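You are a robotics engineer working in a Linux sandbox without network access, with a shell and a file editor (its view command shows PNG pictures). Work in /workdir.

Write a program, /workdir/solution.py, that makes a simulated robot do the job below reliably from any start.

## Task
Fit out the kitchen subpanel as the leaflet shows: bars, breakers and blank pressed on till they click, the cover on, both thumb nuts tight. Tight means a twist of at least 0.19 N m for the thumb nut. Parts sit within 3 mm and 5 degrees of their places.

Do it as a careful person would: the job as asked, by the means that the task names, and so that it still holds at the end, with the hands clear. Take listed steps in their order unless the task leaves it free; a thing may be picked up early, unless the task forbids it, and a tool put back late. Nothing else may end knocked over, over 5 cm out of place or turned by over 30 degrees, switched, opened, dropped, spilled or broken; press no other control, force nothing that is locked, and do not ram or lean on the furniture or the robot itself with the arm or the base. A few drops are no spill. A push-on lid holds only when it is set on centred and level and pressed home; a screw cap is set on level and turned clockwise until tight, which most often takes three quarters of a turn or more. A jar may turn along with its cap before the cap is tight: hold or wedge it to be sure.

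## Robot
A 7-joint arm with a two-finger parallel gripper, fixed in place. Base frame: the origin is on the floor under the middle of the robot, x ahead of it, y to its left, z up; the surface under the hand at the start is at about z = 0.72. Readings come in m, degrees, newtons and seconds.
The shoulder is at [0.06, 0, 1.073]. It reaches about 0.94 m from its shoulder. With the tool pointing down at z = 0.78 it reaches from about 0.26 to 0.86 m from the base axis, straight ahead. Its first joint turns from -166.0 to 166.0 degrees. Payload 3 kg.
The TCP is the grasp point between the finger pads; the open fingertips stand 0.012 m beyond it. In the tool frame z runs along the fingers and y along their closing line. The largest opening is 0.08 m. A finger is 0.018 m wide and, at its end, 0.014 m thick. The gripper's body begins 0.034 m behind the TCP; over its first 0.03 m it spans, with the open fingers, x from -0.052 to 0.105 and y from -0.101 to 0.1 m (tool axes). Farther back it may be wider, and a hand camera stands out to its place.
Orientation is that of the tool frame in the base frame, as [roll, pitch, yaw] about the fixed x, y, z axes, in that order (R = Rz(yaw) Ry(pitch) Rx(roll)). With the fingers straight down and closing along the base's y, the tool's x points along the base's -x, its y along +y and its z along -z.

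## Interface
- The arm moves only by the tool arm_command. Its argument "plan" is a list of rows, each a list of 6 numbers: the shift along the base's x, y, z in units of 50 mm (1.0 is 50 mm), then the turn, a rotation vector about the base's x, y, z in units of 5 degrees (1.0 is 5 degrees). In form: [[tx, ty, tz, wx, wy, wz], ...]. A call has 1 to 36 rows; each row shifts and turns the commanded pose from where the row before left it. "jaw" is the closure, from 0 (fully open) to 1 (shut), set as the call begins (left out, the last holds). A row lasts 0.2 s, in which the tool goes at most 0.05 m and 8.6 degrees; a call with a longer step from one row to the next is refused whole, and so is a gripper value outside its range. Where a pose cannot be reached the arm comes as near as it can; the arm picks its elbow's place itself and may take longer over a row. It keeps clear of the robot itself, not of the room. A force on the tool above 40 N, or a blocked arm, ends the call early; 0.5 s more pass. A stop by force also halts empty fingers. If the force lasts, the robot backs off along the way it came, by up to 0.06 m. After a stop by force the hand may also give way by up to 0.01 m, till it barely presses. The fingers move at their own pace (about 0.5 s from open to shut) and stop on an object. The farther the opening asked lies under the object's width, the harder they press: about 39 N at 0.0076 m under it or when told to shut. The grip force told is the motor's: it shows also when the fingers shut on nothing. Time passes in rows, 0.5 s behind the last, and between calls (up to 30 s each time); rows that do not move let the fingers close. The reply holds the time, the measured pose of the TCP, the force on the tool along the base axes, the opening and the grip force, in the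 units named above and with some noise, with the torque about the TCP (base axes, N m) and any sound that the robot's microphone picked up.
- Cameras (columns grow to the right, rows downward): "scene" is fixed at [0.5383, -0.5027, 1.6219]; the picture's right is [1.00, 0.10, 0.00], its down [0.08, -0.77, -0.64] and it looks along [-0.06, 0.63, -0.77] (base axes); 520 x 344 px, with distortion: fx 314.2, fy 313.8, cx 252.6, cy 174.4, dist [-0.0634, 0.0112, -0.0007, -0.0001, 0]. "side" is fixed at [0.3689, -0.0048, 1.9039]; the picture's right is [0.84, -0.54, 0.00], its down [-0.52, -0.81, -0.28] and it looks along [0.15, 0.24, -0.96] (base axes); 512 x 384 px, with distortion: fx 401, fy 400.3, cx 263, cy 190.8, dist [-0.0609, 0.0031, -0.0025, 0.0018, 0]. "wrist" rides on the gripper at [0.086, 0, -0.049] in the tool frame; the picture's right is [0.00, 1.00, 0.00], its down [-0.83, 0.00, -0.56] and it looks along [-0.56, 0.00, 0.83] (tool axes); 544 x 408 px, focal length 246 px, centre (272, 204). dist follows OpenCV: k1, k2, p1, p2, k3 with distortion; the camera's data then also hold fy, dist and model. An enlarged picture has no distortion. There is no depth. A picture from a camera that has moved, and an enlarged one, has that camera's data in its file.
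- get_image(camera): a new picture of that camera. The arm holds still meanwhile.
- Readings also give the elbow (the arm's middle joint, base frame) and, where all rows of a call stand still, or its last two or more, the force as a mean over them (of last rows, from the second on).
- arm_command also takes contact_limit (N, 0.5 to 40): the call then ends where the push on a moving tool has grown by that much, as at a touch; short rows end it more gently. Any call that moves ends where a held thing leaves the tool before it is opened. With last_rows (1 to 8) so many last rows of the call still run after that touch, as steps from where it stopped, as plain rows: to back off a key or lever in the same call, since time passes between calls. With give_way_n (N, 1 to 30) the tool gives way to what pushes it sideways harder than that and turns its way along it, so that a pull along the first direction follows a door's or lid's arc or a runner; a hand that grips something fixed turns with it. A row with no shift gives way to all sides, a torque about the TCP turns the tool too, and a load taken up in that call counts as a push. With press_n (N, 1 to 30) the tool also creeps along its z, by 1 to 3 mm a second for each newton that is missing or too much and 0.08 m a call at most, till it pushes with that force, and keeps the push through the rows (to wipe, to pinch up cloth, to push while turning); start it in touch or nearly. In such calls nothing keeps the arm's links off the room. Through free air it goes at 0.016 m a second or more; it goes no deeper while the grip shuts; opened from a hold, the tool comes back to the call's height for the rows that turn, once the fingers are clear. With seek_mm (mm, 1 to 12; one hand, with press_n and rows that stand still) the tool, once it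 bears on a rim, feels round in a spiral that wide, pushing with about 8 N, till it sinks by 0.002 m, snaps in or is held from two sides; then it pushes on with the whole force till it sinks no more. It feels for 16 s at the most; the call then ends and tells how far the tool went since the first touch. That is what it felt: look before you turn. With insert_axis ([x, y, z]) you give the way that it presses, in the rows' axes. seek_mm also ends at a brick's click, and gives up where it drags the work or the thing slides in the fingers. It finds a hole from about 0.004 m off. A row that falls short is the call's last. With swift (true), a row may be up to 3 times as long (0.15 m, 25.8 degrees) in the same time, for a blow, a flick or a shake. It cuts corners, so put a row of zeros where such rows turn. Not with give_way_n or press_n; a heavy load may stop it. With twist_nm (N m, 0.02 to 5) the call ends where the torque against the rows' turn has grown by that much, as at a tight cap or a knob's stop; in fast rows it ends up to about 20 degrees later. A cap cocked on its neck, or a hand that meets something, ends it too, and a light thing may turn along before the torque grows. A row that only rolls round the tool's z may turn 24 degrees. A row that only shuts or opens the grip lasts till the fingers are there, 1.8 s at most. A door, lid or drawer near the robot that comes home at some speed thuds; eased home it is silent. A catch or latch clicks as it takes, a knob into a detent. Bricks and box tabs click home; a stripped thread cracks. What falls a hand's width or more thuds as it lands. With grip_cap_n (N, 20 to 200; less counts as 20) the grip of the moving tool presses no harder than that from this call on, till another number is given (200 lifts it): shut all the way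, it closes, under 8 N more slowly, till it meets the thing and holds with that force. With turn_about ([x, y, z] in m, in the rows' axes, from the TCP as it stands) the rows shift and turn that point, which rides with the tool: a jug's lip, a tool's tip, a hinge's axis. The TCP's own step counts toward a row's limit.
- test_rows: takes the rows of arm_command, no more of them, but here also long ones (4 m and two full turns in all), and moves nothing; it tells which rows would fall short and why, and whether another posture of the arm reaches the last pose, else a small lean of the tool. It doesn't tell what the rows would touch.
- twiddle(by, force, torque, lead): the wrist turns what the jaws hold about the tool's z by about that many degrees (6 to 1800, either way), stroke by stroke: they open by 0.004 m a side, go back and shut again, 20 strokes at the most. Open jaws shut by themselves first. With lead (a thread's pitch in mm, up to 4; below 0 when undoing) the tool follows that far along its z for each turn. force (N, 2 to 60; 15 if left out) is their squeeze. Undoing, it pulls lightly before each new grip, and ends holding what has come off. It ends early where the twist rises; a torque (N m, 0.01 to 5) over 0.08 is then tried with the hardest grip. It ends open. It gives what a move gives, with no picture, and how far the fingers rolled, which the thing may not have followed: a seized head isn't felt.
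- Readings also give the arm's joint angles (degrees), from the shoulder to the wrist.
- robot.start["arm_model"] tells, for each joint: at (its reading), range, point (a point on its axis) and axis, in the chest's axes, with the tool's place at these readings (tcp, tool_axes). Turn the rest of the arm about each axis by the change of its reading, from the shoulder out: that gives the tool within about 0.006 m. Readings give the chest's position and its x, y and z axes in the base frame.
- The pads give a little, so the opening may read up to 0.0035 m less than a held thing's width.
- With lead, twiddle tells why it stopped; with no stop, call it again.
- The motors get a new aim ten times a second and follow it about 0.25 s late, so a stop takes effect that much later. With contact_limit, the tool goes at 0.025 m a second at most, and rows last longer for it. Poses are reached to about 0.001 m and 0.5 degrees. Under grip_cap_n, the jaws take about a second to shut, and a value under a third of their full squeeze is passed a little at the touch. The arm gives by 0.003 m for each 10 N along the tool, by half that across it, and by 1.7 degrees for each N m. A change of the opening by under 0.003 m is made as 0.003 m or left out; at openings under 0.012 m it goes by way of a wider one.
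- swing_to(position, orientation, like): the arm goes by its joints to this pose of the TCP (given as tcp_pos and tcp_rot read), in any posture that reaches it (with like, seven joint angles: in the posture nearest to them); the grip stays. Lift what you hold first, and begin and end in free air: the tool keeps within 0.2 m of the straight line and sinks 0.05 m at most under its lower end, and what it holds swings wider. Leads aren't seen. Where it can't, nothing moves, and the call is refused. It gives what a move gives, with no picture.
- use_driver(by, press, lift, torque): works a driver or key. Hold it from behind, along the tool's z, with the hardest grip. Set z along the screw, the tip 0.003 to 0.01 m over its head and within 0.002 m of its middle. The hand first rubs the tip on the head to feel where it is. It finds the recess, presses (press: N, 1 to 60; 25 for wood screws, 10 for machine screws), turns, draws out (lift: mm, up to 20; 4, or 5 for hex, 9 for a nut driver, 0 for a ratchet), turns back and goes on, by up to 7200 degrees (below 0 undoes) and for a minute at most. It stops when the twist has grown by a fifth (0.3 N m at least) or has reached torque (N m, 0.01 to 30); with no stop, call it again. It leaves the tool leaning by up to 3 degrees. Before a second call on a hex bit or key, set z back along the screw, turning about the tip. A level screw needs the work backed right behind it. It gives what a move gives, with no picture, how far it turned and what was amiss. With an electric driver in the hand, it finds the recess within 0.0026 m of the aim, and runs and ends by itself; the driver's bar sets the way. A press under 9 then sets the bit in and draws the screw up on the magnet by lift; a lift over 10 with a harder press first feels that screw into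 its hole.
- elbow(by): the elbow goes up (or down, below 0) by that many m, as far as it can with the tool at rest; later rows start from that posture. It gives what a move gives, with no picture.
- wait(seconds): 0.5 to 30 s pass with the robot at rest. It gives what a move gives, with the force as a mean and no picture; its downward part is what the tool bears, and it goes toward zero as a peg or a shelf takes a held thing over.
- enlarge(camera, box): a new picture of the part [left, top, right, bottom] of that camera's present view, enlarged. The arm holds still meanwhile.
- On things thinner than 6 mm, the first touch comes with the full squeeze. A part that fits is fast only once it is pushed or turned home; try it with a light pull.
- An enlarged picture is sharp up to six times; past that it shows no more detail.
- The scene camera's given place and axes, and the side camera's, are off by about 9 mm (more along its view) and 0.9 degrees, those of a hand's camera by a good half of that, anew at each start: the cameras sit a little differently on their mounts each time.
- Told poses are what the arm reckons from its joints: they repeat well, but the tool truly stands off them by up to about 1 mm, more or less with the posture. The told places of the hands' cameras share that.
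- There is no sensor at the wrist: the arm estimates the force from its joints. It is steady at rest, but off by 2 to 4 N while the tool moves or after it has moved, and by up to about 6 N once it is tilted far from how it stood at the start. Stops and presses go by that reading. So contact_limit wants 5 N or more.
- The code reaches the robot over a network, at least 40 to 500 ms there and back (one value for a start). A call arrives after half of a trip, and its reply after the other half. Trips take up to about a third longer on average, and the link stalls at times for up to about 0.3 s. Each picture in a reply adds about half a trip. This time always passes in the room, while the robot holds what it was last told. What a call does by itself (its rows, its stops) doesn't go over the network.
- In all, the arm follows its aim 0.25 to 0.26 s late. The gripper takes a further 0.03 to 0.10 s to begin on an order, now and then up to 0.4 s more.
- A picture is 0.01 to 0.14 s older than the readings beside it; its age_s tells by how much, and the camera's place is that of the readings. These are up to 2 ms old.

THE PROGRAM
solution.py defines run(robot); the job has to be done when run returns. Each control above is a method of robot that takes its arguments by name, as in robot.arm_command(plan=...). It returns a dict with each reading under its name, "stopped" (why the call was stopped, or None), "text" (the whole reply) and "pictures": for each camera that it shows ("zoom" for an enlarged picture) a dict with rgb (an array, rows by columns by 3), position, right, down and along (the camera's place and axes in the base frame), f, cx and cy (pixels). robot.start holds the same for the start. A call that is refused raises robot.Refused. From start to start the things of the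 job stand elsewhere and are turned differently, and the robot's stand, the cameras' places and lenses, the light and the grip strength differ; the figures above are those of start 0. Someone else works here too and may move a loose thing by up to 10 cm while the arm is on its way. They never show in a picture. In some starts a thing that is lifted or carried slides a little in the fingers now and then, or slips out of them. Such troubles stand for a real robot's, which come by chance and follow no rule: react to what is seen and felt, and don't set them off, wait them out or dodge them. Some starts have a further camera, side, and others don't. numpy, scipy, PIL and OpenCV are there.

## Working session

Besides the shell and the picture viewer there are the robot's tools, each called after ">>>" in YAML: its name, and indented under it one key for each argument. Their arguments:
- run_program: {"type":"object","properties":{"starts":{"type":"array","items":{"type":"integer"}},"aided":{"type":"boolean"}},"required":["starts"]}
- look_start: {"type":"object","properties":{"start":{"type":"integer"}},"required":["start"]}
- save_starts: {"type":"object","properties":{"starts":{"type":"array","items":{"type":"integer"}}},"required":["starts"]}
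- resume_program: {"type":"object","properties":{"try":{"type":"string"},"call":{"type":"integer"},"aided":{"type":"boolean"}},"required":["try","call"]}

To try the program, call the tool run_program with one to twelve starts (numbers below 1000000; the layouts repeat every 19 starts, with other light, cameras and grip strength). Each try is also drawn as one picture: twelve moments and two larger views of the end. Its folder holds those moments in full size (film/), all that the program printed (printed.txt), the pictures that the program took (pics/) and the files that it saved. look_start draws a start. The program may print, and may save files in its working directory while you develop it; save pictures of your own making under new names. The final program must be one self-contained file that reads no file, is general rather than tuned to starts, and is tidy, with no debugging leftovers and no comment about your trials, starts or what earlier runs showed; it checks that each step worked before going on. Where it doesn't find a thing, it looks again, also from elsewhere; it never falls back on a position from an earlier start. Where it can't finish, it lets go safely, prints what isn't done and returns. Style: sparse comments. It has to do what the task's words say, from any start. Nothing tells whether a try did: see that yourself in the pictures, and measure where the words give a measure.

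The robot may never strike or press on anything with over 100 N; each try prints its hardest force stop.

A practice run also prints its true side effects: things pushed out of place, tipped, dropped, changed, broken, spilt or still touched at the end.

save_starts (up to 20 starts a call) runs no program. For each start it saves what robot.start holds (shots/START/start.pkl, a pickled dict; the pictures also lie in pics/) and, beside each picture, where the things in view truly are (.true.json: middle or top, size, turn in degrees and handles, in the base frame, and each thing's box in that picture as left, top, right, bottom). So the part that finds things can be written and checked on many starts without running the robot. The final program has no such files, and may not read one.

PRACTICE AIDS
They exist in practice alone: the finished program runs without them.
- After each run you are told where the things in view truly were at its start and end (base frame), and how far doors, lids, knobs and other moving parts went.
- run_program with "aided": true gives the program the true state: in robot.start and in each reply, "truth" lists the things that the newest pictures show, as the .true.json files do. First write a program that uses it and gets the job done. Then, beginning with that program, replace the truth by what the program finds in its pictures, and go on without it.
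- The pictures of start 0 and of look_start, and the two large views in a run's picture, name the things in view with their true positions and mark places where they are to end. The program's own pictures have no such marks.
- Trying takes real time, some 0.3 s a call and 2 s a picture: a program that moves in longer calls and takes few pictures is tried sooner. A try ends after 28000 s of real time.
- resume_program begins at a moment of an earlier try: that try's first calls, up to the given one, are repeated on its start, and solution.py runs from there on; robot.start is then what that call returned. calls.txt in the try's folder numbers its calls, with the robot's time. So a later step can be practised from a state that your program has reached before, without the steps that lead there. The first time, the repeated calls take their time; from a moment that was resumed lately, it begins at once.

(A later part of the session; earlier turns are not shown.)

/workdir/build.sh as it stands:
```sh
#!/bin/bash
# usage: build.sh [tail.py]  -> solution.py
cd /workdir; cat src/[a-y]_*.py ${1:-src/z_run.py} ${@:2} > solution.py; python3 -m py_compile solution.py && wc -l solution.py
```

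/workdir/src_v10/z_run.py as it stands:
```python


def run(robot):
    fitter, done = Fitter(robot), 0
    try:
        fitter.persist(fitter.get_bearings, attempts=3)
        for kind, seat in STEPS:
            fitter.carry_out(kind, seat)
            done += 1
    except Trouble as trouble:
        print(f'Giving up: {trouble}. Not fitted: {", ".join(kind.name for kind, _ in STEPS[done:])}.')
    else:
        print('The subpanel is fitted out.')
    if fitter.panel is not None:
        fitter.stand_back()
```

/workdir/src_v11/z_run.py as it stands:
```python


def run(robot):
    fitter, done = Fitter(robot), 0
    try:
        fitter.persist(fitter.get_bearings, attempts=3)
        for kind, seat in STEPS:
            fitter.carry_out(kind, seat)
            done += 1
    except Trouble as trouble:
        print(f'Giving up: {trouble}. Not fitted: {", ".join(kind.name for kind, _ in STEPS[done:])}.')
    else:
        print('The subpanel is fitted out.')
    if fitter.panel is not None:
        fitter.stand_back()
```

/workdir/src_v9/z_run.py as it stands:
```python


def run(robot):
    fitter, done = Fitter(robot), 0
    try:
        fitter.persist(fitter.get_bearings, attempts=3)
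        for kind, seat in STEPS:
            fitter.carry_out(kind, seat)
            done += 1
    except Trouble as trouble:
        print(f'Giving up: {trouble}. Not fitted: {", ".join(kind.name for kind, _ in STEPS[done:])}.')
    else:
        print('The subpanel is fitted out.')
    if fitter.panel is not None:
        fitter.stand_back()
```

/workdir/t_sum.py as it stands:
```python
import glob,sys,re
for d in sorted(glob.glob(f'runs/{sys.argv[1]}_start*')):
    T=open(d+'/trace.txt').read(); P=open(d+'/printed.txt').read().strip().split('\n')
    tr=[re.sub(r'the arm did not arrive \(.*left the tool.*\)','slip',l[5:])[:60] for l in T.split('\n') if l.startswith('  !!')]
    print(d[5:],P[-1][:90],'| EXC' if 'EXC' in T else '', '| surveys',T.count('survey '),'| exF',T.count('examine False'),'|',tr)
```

>>> run_program:
  starts: [3031,3032,3033,3034,3035,3036,3037,3038,3039,3040,3041,3042]

```text
start 3031: the program ran to its end; ended at 1218 s after 748 calls; force stops 0; side effects: none; picture: runs/050_start3031/film.png
truly, at the start (base frame, m): subpanel cover middle [0.678, 0.116, 0.737], turned -141.0 degrees; neutral bar middle [-0.062, 0.589, 0.728], turned -166.0 degrees; ground bar middle [0.05, 0.539, 0.73], turned 34.0 degrees; double breaker middle [0.506, 0.515, 0.745], turned 78.0 degrees; red breaker middle [0.291, 0.501, 0.754], turned -61.0 degrees; blue breaker middle [0.199, 0.506, 0.732], turned 160.0 degrees; yellow breaker middle [0.332, 0.675, 0.732], turned 38.0 degrees; yellow breaker middle [0.087, 0.718, 0.732], turned -80.0 degrees; red breaker middle [0.114, 0.445, 0.754], turned -41.0 degrees; blue breaker middle [0.17, 0.403, 0.732], turned 161.0 degrees; thumb nut middle [0.255, 0.231, 0.728], turned 11.0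 degrees; thumb nut middle [0.363, 0.175, 0.728], turned 123.0 degrees; filler blank middle [0.216, 0.626, 0.732], turned 93.0 degrees
truly, at the end (base frame, m): subpanel cover middle [0.403, 0.333, 0.805], turned -45.0 degrees; neutral bar middle [0.454, 0.383, 0.746], turned -45.0 degrees; ground bar middle [0.352, 0.281, 0.746], turned -45.0 degrees; double breaker middle [0.339, 0.396, 0.776], turned -45.0 degrees; red breaker middle [0.458, 0.278, 0.776], turned -45.0 degrees; blue breaker middle [0.385, 0.351, 0.776], turned -45.0 degrees; yellow breaker middle [0.421, 0.314, 0.776], turned -45.0 degrees; yellow breaker middle [0.44, 0.296, 0.776], turned -45.0 degrees; red breaker middle [0.367, 0.369, 0.776], turned -45.0 degrees; blue breaker middle [0.476, 0.259, 0.776], turned -46.0 degrees; thumb nut middle [0.306, 0.43, 0.799], turned -118.0 degrees; thumb nut middle [0.501, 0.235, 0.799], turned -42.0 degrees; filler blank middle [0.403, 0.333, 0.799], turned 135.0 degrees
The subpanel is fitted out.

start 3032: the program ran to its end; ended at 1686 s after 807 calls; force stops 0; side effects: none; picture: runs/050_start3032/film.png
truly, at the start (base frame, m): subpanel cover middle [0.777, 0.106, 0.737], turned 102.0 degrees; neutral bar middle [0.257, 0.717, 0.73], turned 49.0 degrees; ground bar middle [0.04, 0.645, 0.728], turned -68.0 degrees; double breaker middle [0.435, 0.536, 0.745], turned -109.0 degrees; red breaker middle [0.094, 0.74, 0.732], turned -28.0 degrees; blue breaker middle [-0.078, 0.618, 0.732], turned 172.0 degrees; yellow breaker middle [0.201, 0.473, 0.732], turned -17.0 degrees; yellow breaker middle [0.0, 0.514, 0.732], turned -12.0 degrees; red breaker middle [0.307, 0.617, 0.732], turned -55.0 degrees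; blue breaker middle [0.127, 0.566, 0.732], turned 151.0 degrees; thumb nut middle [0.089, 0.486, 0.728], turned -150.0 degrees; thumb nut middle [0.22, 0.289, 0.728], turned -61.0 degrees; filler blank middle [0.315, 0.82, 0.732], turned -129.0 degrees
truly, at the end (base frame, m): subpanel cover middle [0.404, 0.332, 0.805], turned 135.0 degrees; neutral bar middle [0.454, 0.383, 0.746], turned 135.0 degrees; ground bar middle [0.352, 0.281, 0.746], turned -45.0 degrees; double breaker middle [0.339, 0.396, 0.776], turned -45.0 degrees; red breaker middle [0.458, 0.278, 0.776], turned -45.0 degrees; blue breaker middle [0.476, 0.259, 0.776], turned -45.0 degrees; yellow breaker middle [0.421, 0.314, 0.776], turned -45.0 degrees; yellow breaker middle [0.44, 0.296, 0.776], turned -45.0 degrees; red breaker middle [0.367, 0.369, 0.776], turned -45.0 degrees; blue breaker middle [0.385, 0.351, 0.776], turned -45.0 degrees; thumb nut middle [0.501, 0.235, 0.799], turned -85.0 degrees; thumb nut middle [0.305, 0.43, 0.799], turned 152.0 degrees; filler blank middle [0.404, 0.332, 0.799], turned 135.0 degrees
The subpanel is fitted out.

start 3033: the program ran to its end; ended at 1574 s after 868 calls; force stops 0; side effects: none; picture: runs/050_start3033/film.png
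truly, at the start (base frame, m): subpanel cover middle [0.747, 0.124, 0.737], turned 128.0 degrees; neutral bar middle [0.445, 0.632, 0.728], turned 83.0 degrees; ground bar middle [0.248, 0.613, 0.728], turned -48.0 degrees; double breaker middle [0.343, 0.513, 0.745], turned 139.0 degrees; red breaker middle [0.547, 0.489, 0.732], turned 72.0 degrees; blue breaker middle [0.135, 0.584, 0.732], turned 75.0 degrees; yellow breaker middle [0.204, 0.384, 0.732], turned 150.0 degrees; yellow breaker middle [0.173, 0.752, 0.732], turned -108.0 degrees; red breaker middle [0.009, 0.622, 0.732], turned -126.0 degrees; blue breaker middle [0.215, 0.473, 0.732], turned -25.0 degrees; thumb nut middle [0.397, 0.181, 0.728], turned -16.0 degrees; thumb nut middle [0.277, 0.298, 0.728], turned 139.0 degrees; filler blank middle [0.425, 0.755, 0.732], turned -155.0 degrees
truly, at the end (base frame, m): subpanel cover middle [0.475, 0.332, 0.805], turned 135.0 degrees; neutral bar middle [0.525, 0.383, 0.746], turned 135.0 degrees; ground bar middle [0.423, 0.281, 0.746], turned -45.0 degrees; double breaker middle [0.41, 0.396, 0.776], turned -45.0 degrees; red breaker middle [0.529, 0.277, 0.776], turned -45.0 degrees; blue breaker middle [0.456, 0.35, 0.776], turned -45.0 degrees; yellow breaker middle [0.492, 0.314, 0.776], turned -45.0 degrees; yellow breaker middle [0.51, 0.296, 0.776], turned -45.0 degrees; red breaker middle [0.437, 0.369, 0.776], turned -45.0 degrees; blue breaker middle [0.547, 0.259, 0.776], turned -45.0 degrees; thumb nut middle [0.571, 0.235, 0.799], turned 26.0 degrees; thumb nut middle [0.376, 0.43, 0.799], turned 112.0 degrees; filler blank middle [0.475, 0.332, 0.799], turned 135.0 degrees
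The subpanel is fitted out.

start 3034: the program ran to its end; ended at 1589 s after 801 calls; force stops 0; side effects: none; picture: runs/050_start3034/film.png
truly, at the start (base frame, m): subpanel cover middle [0.773, 0.028, 0.737], turned -155.0 degrees; neutral bar middle [0.3, 0.696, 0.728], turned 46.0 degrees; ground bar middle [0.231, 0.517, 0.728], turned 78.0 degrees; double breaker middle [0.405, 0.576, 0.745], turned 146.0 degrees; red breaker middle [0.474, 0.485, 0.732], turned -75.0 degrees; blue breaker middle [0.215, 0.317, 0.732], turned 145.0 degrees; yellow breaker middle [0.566, 0.374, 0.754], turned -122.0 degrees; yellow breaker middle [0.286, 0.223, 0.732], turned 64.0 degrees; red breaker middle [0.116, 0.438, 0.732], turned -142.0 degrees; blue breaker middle [0.154, 0.581, 0.732], turned 167.0 degrees; thumb nut middle [0.346, 0.156, 0.728], turned 140.0 degrees; thumb nut middle [0.291, 0.363, 0.728], turned 78.0 degrees; filler blank middle [0.097, 0.659, 0.732], turned -116.0 degrees
truly, at the end (base frame, m): subpanel cover middle [0.474, 0.261, 0.805], turned -45.0 degrees; neutral bar middle [0.525, 0.313, 0.746], turned 135.0 degrees; ground bar middle [0.423, 0.211, 0.746], turned -45.0 degrees; double breaker middle [0.41, 0.325, 0.776], turned -45.0 degrees; red breaker middle [0.528, 0.207, 0.776], turned -45.0 degrees; blue breaker middle [0.547, 0.189, 0.776], turned -45.0 degrees; yellow breaker middle [0.492, 0.243, 0.776], turned -45.0 degrees; yellow breaker middle [0.51, 0.225, 0.776], turned -45.0 degrees; red breaker middle [0.437, 0.298, 0.776], turned -45.0 degrees; blue breaker middle [0.456, 0.28, 0.776], turned -45.0 degrees; thumb nut middle [0.376, 0.359, 0.799], turned -160.0 degrees; thumb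 nut middle [0.571, 0.164, 0.799], turned 75.0 degrees; filler blank middle [0.474, 0.261, 0.799], turned 135.0 degrees
The subpanel is fitted out.

start 3035: the program ran to its end; ended at 1405 s after 787 calls; force stops 0; side effects: none; picture: runs/050_start3035/film.png
truly, at the start (base frame, m): subpanel cover middle [0.202, -0.522, 0.737], turned -168.0 degrees; neutral bar middle [0.891, -0.021, 0.728], turned 164.0 degrees; ground bar middle [0.589, 0.094, 0.728], turned -135.0 degrees; double breaker middle [0.402, -0.11, 0.745], turned -21.0 degrees; red breaker middle [0.705, 0.147, 0.732], turned 169.0 degrees; blue breaker middle [0.73, -0.263, 0.732], turned 136.0 degrees; yellow breaker middle [0.737, -0.007, 0.732], turned 48.0 degrees; yellow breaker middle [0.668, -0.109, 0.732], turned 15.0 degrees; red breaker middle [0.819, 0.096, 0.732], turned -157.0 degrees; blue breaker middle [0.458, 0.007, 0.732], turned 119.0 degrees; thumb nut middle [0.275, -0.248, 0.728], turned -99.0 degrees; thumb nut middle [0.547, -0.08, 0.728], turned -144.0 degrees; filler blank middle [0.596, 0.02, 0.732], turned -52.0 degrees
truly, at the end (base frame, m): subpanel cover middle [0.473, -0.262, 0.805], turned -135.0 degrees; neutral bar middle [0.525, -0.313, 0.746], turned -135.0 degrees; ground bar middle [0.423, -0.211, 0.746], turned -135.0 degrees; double breaker middle [0.538, -0.198, 0.776], turned -135.0 degrees; red breaker middle [0.51, -0.225, 0.776], turned -135.0 degrees; blue breaker middle [0.492, -0.243, 0.776], turned -134.0 degrees; yellow breaker middle [0.456, -0.28, 0.776], turned -135.0 degrees; yellow breaker middle [0.437, -0.298, 0.776], turned -135.0 degrees; red breaker middle [0.419, -0.316, 0.776], turned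 -135.0 degrees; blue breaker middle [0.401, -0.335, 0.776], turned -135.0 degrees; thumb nut middle [0.376, -0.359, 0.799], turned -48.0 degrees; thumb nut middle [0.571, -0.164, 0.799], turned 16.0 degrees; filler blank middle [0.473, -0.262, 0.799], turned -135.0 degrees
The subpanel is fitted out.

start 3036: the program ran to its end; ended at 1577 s after 846 calls; force stops 0; side effects: none; picture: runs/050_start3036/film.png
truly, at the start (base frame, m): subpanel cover middle [0.509, -0.239, 0.737], turned -165.0 degrees; neutral bar middle [0.507, 0.554, 0.728], turned -102.0 degrees; ground bar middle [0.405, 0.474, 0.728], turned 97.0 degrees; double breaker middle [0.764, 0.244, 0.745], turned 23.0 degrees; red breaker middle [0.689, 0.507, 0.732], turned -43.0 degrees; blue breaker middle [0.485, 0.315, 0.732], turned 112.0 degrees; yellow breaker middle [0.416, 0.611, 0.732], turned 168.0 degrees; yellow breaker middle [0.473, 0.425, 0.732], turned 4.0 degrees; red breaker middle [0.646, 0.303, 0.732], turned -85.0 degrees; blue breaker middle [0.321, 0.405, 0.732], turned -157.0 degrees; thumb nut middle [0.374, 0.239, 0.728], turned 72.0 degrees; thumb nut middle [0.385, 0.129, 0.728], turned -74.0 degrees; filler blank middle [0.617, 0.389, 0.732], turned -146.0 degrees
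truly, at the end (base frame, m): subpanel cover middle [0.52, 0.099, 0.805], turned -90.0 degrees; neutral bar middle [0.592, 0.1, 0.746], turned -90.0 degrees; ground bar middle [0.448, 0.1, 0.746], turned 90.0 degrees; double breaker middle [0.52, 0.19, 0.776], turned -90.0 degrees; red breaker middle [0.52, 0.023, 0.776], turned -90.0 degrees; blue breaker middle [0.52, 0.126, 0.776], turned -90.0 degrees; yellow breaker middle [0.52, 0.048, 0.776], turned -90.0 degrees; yellow breaker middle [0.52, 0.074, 0.775], turned -90.0 degrees; red breaker middle [0.52, 0.152, 0.776], turned -90.0 degrees; blue breaker middle [0.52, -0.003, 0.776], turned -91.0 degrees; thumb nut middle [0.52, -0.038, 0.799], turned -151.0 degrees; thumb nut middle [0.52, 0.238, 0.799], turned -136.0 degrees; filler blank middle [0.52, 0.099, 0.799], turned -90.0 degrees
Trouble: the blue breaker slipped out.
Trouble: the arm did not arrive (stopped in row 3: the held thing left the tool; the commanded pose is now the measured one).
Trouble: the arm did not arrive (the held thing left the tool; the commanded pose is now the measured one).
The subpanel is fitted out.

start 3037: the program ran to its end; ended at 1500 s after 921 calls; force stops 0; side effects: none; picture: runs/050_start3037/film.png
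truly, at the start (base frame, m): subpanel cover middle [0.586, 0.213, 0.737], turned 40.0 degrees; neutral bar middle [0.21, 0.692, 0.728], turned 114.0 degrees; ground bar middle [0.136, 0.823, 0.728], turned 50.0 degrees; double breaker middle [0.308, 0.784, 0.745], turned 61.0 degrees; red breaker middle [0.365, 0.643, 0.732], turned 141.0 degrees; blue breaker middle [-0.025, 0.465, 0.732], turned -126.0 degrees; yellow breaker middle [0.1, 0.389, 0.732], turned -8.0 degrees; yellow breaker middle [0.116, 0.636, 0.732], turned 30.0 degrees; red breaker middle [-0.082, 0.634, 0.732], turned 178.0 degrees; blue breaker middle [0.056, 0.534, 0.732], turned -85.0 degrees; thumb nut middle [0.333, 0.173, 0.728], turned -70.0 degrees; thumb nut middle [0.207, 0.318, 0.728], turned -35.0 degrees; filler blank middle [0.022, 0.728, 0.732], turned -78.0 degrees
truly, at the end (base frame, m): subpanel cover middle [0.332, 0.403, 0.805], turned 135.0 degrees; neutral bar middle [0.383, 0.454, 0.746], turned 135.0 degrees; ground bar middle [0.282, 0.352, 0.746], turned 135.0 degrees; double breaker middle [0.269, 0.467, 0.776], turned -45.0 degrees; red breaker middle [0.387, 0.348, 0.776], turned -45.0 degrees; blue breaker middle [0.405, 0.33, 0.776], turned -45.0 degrees; yellow breaker middle [0.369, 0.366, 0.776], turned -45.0 degrees; yellow breaker middle [0.351, 0.385, 0.776], turned -45.0 degrees; red breaker middle [0.296, 0.439, 0.776], turned -45.0 degrees; blue breaker middle [0.314, 0.421, 0.776], turned -45.0 degrees; thumb nut middle [0.235, 0.501, 0.799], turned 64.0 degrees; thumb nut middle [0.43, 0.305, 0.799], turned -125.0 degrees; filler blank middle [0.332, 0.403, 0.799], turned -44.0 degrees
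Trouble: the arm did not arrive (the held thing left the tool; the commanded pose is now the measured one).
Trouble: the yellow breaker slipped out.
Trouble: the arm did not arrive (the held thing left the tool; the commanded pose is now the measured one).
Trouble: the thumb nut slipped out.
The subpanel is fitted out.

start 3038: the program ran to its end; ended at 1512 s after 852 calls; force stops 0; side effects: none; picture: runs/050_start3038/film.png
truly, at the start (base frame, m): subpanel cover middle [0.494, -0.428, 0.737], turned 78.0 degrees; neutral bar middle [0.404, 0.213, 0.728], turned 62.0 degrees; ground bar middle [0.539, 0.44, 0.728], turned 108.0 degrees; double breaker middle [0.845, 0.147, 0.745], turned 5.0 degrees; red breaker middle [0.393, 0.347, 0.732], turned -40.0 degrees; blue breaker middle [0.716, 0.141, 0.732], turned 169.0 degrees; yellow breaker middle [0.383, 0.461, 0.732], turned -100.0 degrees; yellow breaker middle [0.638, 0.159, 0.732], turned -102.0 degrees; red breaker middle [0.636, 0.327, 0.732], turned 147.0 degrees; blue breaker middle [0.36, 0.061, 0.732], turned 3.0 degrees; thumb nut middle [0.368, -0.109, 0.728], turned 64.0 degrees; thumb nut middle [0.335, 0.166, 0.728], turned -101.0 degrees; filler blank middle [0.526, 0.178, 0.732], turned -134.0 degrees
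truly, at the end (base frame, m): subpanel cover middle [0.52, -0.05, 0.805], turned -90.0 degrees; neutral bar middle [0.592, -0.05, 0.746], turned 90.0 degrees; ground bar middle [0.448, -0.05, 0.746], turned 90.0 degrees; double breaker middle [0.52, 0.04, 0.776], turned -90.0 degrees; red breaker middle [0.52, -0.127, 0.776], turned -90.0 degrees; blue breaker middle [0.52, -0.024, 0.776], turned -90.0 degrees; yellow breaker middle [0.52, -0.076, 0.776], turned -90.0 degrees; yellow breaker middle [0.52, -0.102, 0.776], turned -90.0 degrees; red breaker middle [0.52, 0.002, 0.776], turned -90.0 degrees; blue breaker middle [0.52, -0.153, 0.776], turned -90.0 degrees; thumb nut middle [0.52, -0.188, 0.799], turned 100.0 degrees; thumb nut middle [0.52, 0.088, 0.799], turned -119.0 degrees; filler blank middle [0.52, -0.05, 0.799], turned -90.0 degrees; subpanel leaflet middle [0.852, -0.178, 0.853], turned -85.0 degrees
Trouble: the double breaker is not where it was.
Trouble: the yellow breaker slipped out.
Trouble: there is no free way.
The subpanel is fitted out.

start 3039: the program ran to its end; ended at 1373 s after 875 calls; force stops 0; side effects: none; picture: runs/050_start3039/film.png
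truly, at the start (base frame, m): subpanel cover middle [0.64, -0.371, 0.737], turned -97.0 degrees; neutral bar middle [0.662, 0.521, 0.728], turned 151.0 degrees; ground bar middle [0.403, 0.404, 0.728], turned 0.0 degrees; double breaker middle [0.479, 0.529, 0.745], turned 104.0 degrees; red breaker middle [0.395, 0.319, 0.732], turned 127.0 degrees; blue breaker middle [0.333, 0.072, 0.732], turned -143.0 degrees; yellow breaker middle [0.378, 0.199, 0.732], turned 161.0 degrees; yellow breaker middle [0.678, -0.037, 0.732], turned 159.0 degrees; red breaker middle [0.529, 0.275, 0.732], turned -102.0 degrees; blue breaker middle [0.699, 0.161, 0.732], turned -148.0 degrees; thumb nut middle [0.306, 0.176, 0.728], turned -48.0 degrees; thumb nut middle [0.338, -0.113, 0.728], turned -100.0 degrees; filler blank middle [0.654, 0.34, 0.732], turned -45.0 degrees
truly, at the end (base frame, m): subpanel cover middle [0.52, 0.0, 0.805], turned -90.0 degrees; neutral bar middle [0.592, 0.0, 0.746], turned -90.0 degrees; ground bar middle [0.448, 0.0, 0.746], turned 90.0 degrees; double breaker middle [0.52, 0.09, 0.776], turned -90.0 degrees; red breaker middle [0.52, 0.052, 0.776], turned -90.0 degrees; blue breaker middle [0.52, -0.103, 0.776], turned -90.0 degrees; yellow breaker middle [0.52, -0.052, 0.776], turned -90.0 degrees; yellow breaker middle [0.52, -0.026, 0.776], turned -90.0 degrees; red breaker middle [0.52, -0.077, 0.776], turned -90.0 degrees; blue breaker middle [0.52, 0.026, 0.776], turned -90.0 degrees; thumb nut middle [0.52, -0.138, 0.799], turned -84.0 degrees; thumb nut middle [0.52, 0.138, 0.799], turned 78.0 degrees; filler blank middle [0.52, 0.0, 0.799], turned -89.0 degrees
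The subpanel is fitted out.

start 3040: the program ran to its end; ended at 1700 s after 950 calls; force stops 0; side effects: none; picture: runs/050_start3040/film.png
truly, at the start (base frame, m): subpanel cover middle [0.798, 0.002, 0.737], turned -57.0 degrees; neutral bar middle [0.277, 0.646, 0.728], turned -178.0 degrees; ground bar middle [0.174, 0.471, 0.728], turned -140.0 degrees; double breaker middle [0.545, 0.647, 0.745], turned -55.0 degrees; red breaker middle [0.62, 0.386, 0.754], turned 37.0 degrees; blue breaker middle [0.455, 0.519, 0.732], turned 157.0 degrees; yellow breaker middle [0.375, 0.183, 0.732], turned -106.0 degrees; yellow breaker middle [0.573, 0.489, 0.732], turned 165.0 degrees; red breaker middle [0.133, 0.593, 0.732], turned 142.0 degrees; blue breaker middle [0.256, 0.349, 0.732], turned -147.0 degrees; thumb nut middle [0.188, 0.385, 0.728], turned 110.0 degrees; thumb nut middle [0.53, 0.075, 0.728], turned -146.0 degrees; filler blank middle [0.368, 0.381, 0.732], turned 126.0 degrees
truly, at the end (base frame, m): subpanel cover middle [0.545, 0.261, 0.805], turned -45.0 degrees; neutral bar middle [0.595, 0.312, 0.746], turned 135.0 degrees; ground bar middle [0.494, 0.211, 0.746], turned 135.0 degrees; double breaker middle [0.481, 0.325, 0.776], turned -45.0 degrees; red breaker middle [0.508, 0.298, 0.776], turned -45.0 degrees; blue breaker middle [0.617, 0.189, 0.776], turned -45.0 degrees; yellow breaker middle [0.563, 0.243, 0.776], turned -45.0 degrees; yellow breaker middle [0.581, 0.225, 0.776], turned -45.0 degrees; red breaker middle [0.599, 0.207, 0.776], turned -45.0 degrees; blue breaker middle [0.526, 0.28, 0.776], turned -45.0 degrees; thumb nut middle [0.447, 0.359, 0.799], turned -163.0 degrees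; thumb nut middle [0.642, 0.164, 0.799], turned -34.0 degrees; filler blank middle [0.545, 0.261, 0.799], turned 136.0 degrees
Trouble: the arm did not arrive (stopped in row 2: the held thing left the tool; the commanded pose is now the measured one).
Trouble: something is in the way of the blue breaker.
Trouble: the arm did not arrive (the held thing left the tool; the commanded pose is now the measured one).
Trouble: the arm did not arrive (the held thing left the tool; the commanded pose is now the measured one).
The subpanel is fitted out.

start 3041: the program ran to its end; ended at 1487 s after 797 calls; force stops 0; side effects: none; picture: runs/050_start3041/film.png
truly, at the start (base frame, m): subpanel cover middle [0.604, -0.311, 0.737], turned -8.0 degrees; neutral bar middle [0.416, 0.361, 0.728], turned -6.0 degrees; ground bar middle [0.632, 0.406, 0.728], turned 122.0 degrees; double breaker middle [0.74, 0.396, 0.745], turned -64.0 degrees; red breaker middle [0.71, 0.274, 0.732], turned -117.0 degrees; blue breaker middle [0.487, 0.438, 0.732], turned 112.0 degrees; yellow breaker middle [0.33, 0.525, 0.732], turned -132.0 degrees; yellow breaker middle [0.591, 0.298, 0.732], turned 23.0 degrees; red breaker middle [0.518, 0.583, 0.732], turned 58.0 degrees; blue breaker middle [0.341, 0.125, 0.732], turned -82.0 degrees; thumb nut middle [0.321, 0.236, 0.728], turned -142.0 degrees; thumb nut middle [0.397, -0.147, 0.728], turned -41.0 degrees; filler blank middle [0.414, 0.269, 0.732], turned 125.0 degrees
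truly, at the end (base frame, m): subpanel cover middle [0.52, 0.05, 0.805], turned 90.0 degrees; neutral bar middle [0.592, 0.05, 0.746], turned 90.0 degrees; ground bar middle [0.448, 0.05, 0.746], turned 90.0 degrees; double breaker middle [0.52, 0.14, 0.776], turned -90.0 degrees; red breaker middle [0.52, 0.102, 0.776], turned -90.0 degrees; blue breaker middle [0.52, 0.076, 0.776], turned -90.0 degrees; yellow breaker middle [0.52, -0.002, 0.776], turned -90.0 degrees; yellow breaker middle [0.52, 0.024, 0.776], turned -90.0 degrees; red breaker middle [0.52, -0.027, 0.776], turned -90.0 degrees; blue breaker middle [0.52, -0.053, 0.776], turned -90.0 degrees; thumb nut middle [0.52, -0.088, 0.799], turned 110.0 degrees; thumb nut middle [0.52, 0.188, 0.799], turned -176.0 degrees; filler blank middle [0.52, 0.05, 0.799], turned -90.0 degrees
The subpanel is fitted out.

start 3042: the program ran to its end; ended at 1968 s after 1081 calls; force stops 0; side effects: none; picture: runs/050_start3042/film.png
truly, at the start (base frame, m): subpanel cover middle [0.599, -0.238, 0.737], turned 52.0 degrees; neutral bar middle [0.635, 0.335, 0.728], turned 158.0 degrees; ground bar middle [0.457, 0.679, 0.728], turned 113.0 degrees; double breaker middle [0.612, 0.403, 0.745], turned 110.0 degrees; red breaker middle [0.346, 0.3, 0.732], turned -175.0 degrees; blue breaker middle [0.487, 0.473, 0.732], turned 179.0 degrees; yellow breaker middle [0.368, 0.541, 0.732], turned 38.0 degrees; yellow breaker middle [0.336, 0.166, 0.732], turned 84.0 degrees; red breaker middle [0.621, 0.514, 0.732], turned -18.0 degrees; blue breaker middle [0.35, 0.434, 0.732], turned -76.0 degrees; thumb nut middle [0.489, 0.373, 0.728], turned -180.0 degrees; thumb nut middle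 [0.685, 0.235, 0.728], turned 105.0 degrees; filler blank middle [0.606, 0.639, 0.732], turned 143.0 degrees
truly, at the end (base frame, m): subpanel cover middle [0.52, 0.15, 0.805], turned 90.0 degrees; neutral bar middle [0.592, 0.15, 0.746], turned -90.0 degrees; ground bar middle [0.448, 0.15, 0.746], turned 90.0 degrees; double breaker middle [0.52, 0.24, 0.776], turned -90.0 degrees; red breaker middle [0.52, 0.073, 0.776], turned -90.0 degrees; blue breaker middle [0.52, 0.176, 0.776], turned -90.0 degrees; yellow breaker middle [0.52, 0.098, 0.776], turned -90.0 degrees; yellow breaker middle [0.52, 0.124, 0.776], turned -90.0 degrees; red breaker middle [0.52, 0.202, 0.776], turned -90.0 degrees; blue breaker middle [0.52, 0.047, 0.775], turned -90.0 degrees; thumb nut middle [0.52, 0.288, 0.799], turned -76.0 degrees; thumb nut middle [0.52, 0.012, 0.799], turned -53.0 degrees; filler blank middle [0.52, 0.15, 0.799], turned 91.0 degrees; subpanel leaflet middle [0.84, 0.207, 0.853], turned -97.0 degrees
Trouble: the neutral bar is not where it was.
Trouble: the arm did not arrive (the held thing left the tool; the commanded pose is now the measured one).
Trouble: the arm did not arrive (the held thing left the tool; the commanded pose is now the measured one).
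Trouble: the arm did not arrive (the held thing left the tool; the commanded pose is now the measured one).
Trouble: the arm did not arrive (the held thing left the tool; the commanded pose is now the measured one).
Trouble: the hand met something.
The subpanel is fitted out.
```

```bash
cd /workdir; python3 t_sum.py 050 | cut -c1-330; wc -l solution.py final_v2.py
```

```text
050_start3031 The subpanel is fitted out.  | surveys 1 | exF 0 | []
050_start3032 The subpanel is fitted out.  | surveys 1 | exF 0 | []
050_start3033 The subpanel is fitted out.  | surveys 1 | exF 0 | []
050_start3034 The subpanel is fitted out.  | surveys 1 | exF 0 | []
050_start3035 The subpanel is fitted out.  | surveys 1 | exF 0 | []
050_start3036 The subpanel is fitted out.  | surveys 1 | exF 0 | ['the blue breaker slipped out n286', 'slip n374', 'slip n436']
050_start3037 The subpanel is fitted out.  | surveys 1 | exF 0 | ['slip n176', 'the yellow breaker slipped out n349', 'slip n715', 'the thumb nut slipped out n761']
050_start3038 The subpanel is fitted out.  | surveys 1 | exF 0 | ['the double breaker is not where it was n146', 'the yellow breaker slipped out n323', 'there is no free way n489']
050_start3039 The subpanel is fitted out.  | surveys 1 | exF 0 | []
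050_start3040 The subpanel is fitted out.  | surveys 1 | exF 0 | ['slip n208', 'something is in the way of the blue breaker n248', 'slip n501', 'slip n558']
050_start3041 The subpanel is fitted out.  | surveys 1 | exF 0 | []
050_start3042 The subpanel is fitted out.  | surveys 1 | exF 0 | ['the neutral bar is not where it was n110', 'slip n131', 'slip n358', 'slip n464', 'slip n655', 'the hand met something n1001']
  2681 solution.py
  2563 final_v2.py
  5244 total
```

```bash
cd /workdir && ./build.sh && cmp solution.py final_v2.py && echo same && wc -l solution.py && python3 -c "import ast;ast.parse(open('solution.py').read())" && grep -nE "open\(|pickle|np\.load|imread|imwrite|truth" solution.py | head
```

```text
2563 solution.py
same
2563 solution.py
```

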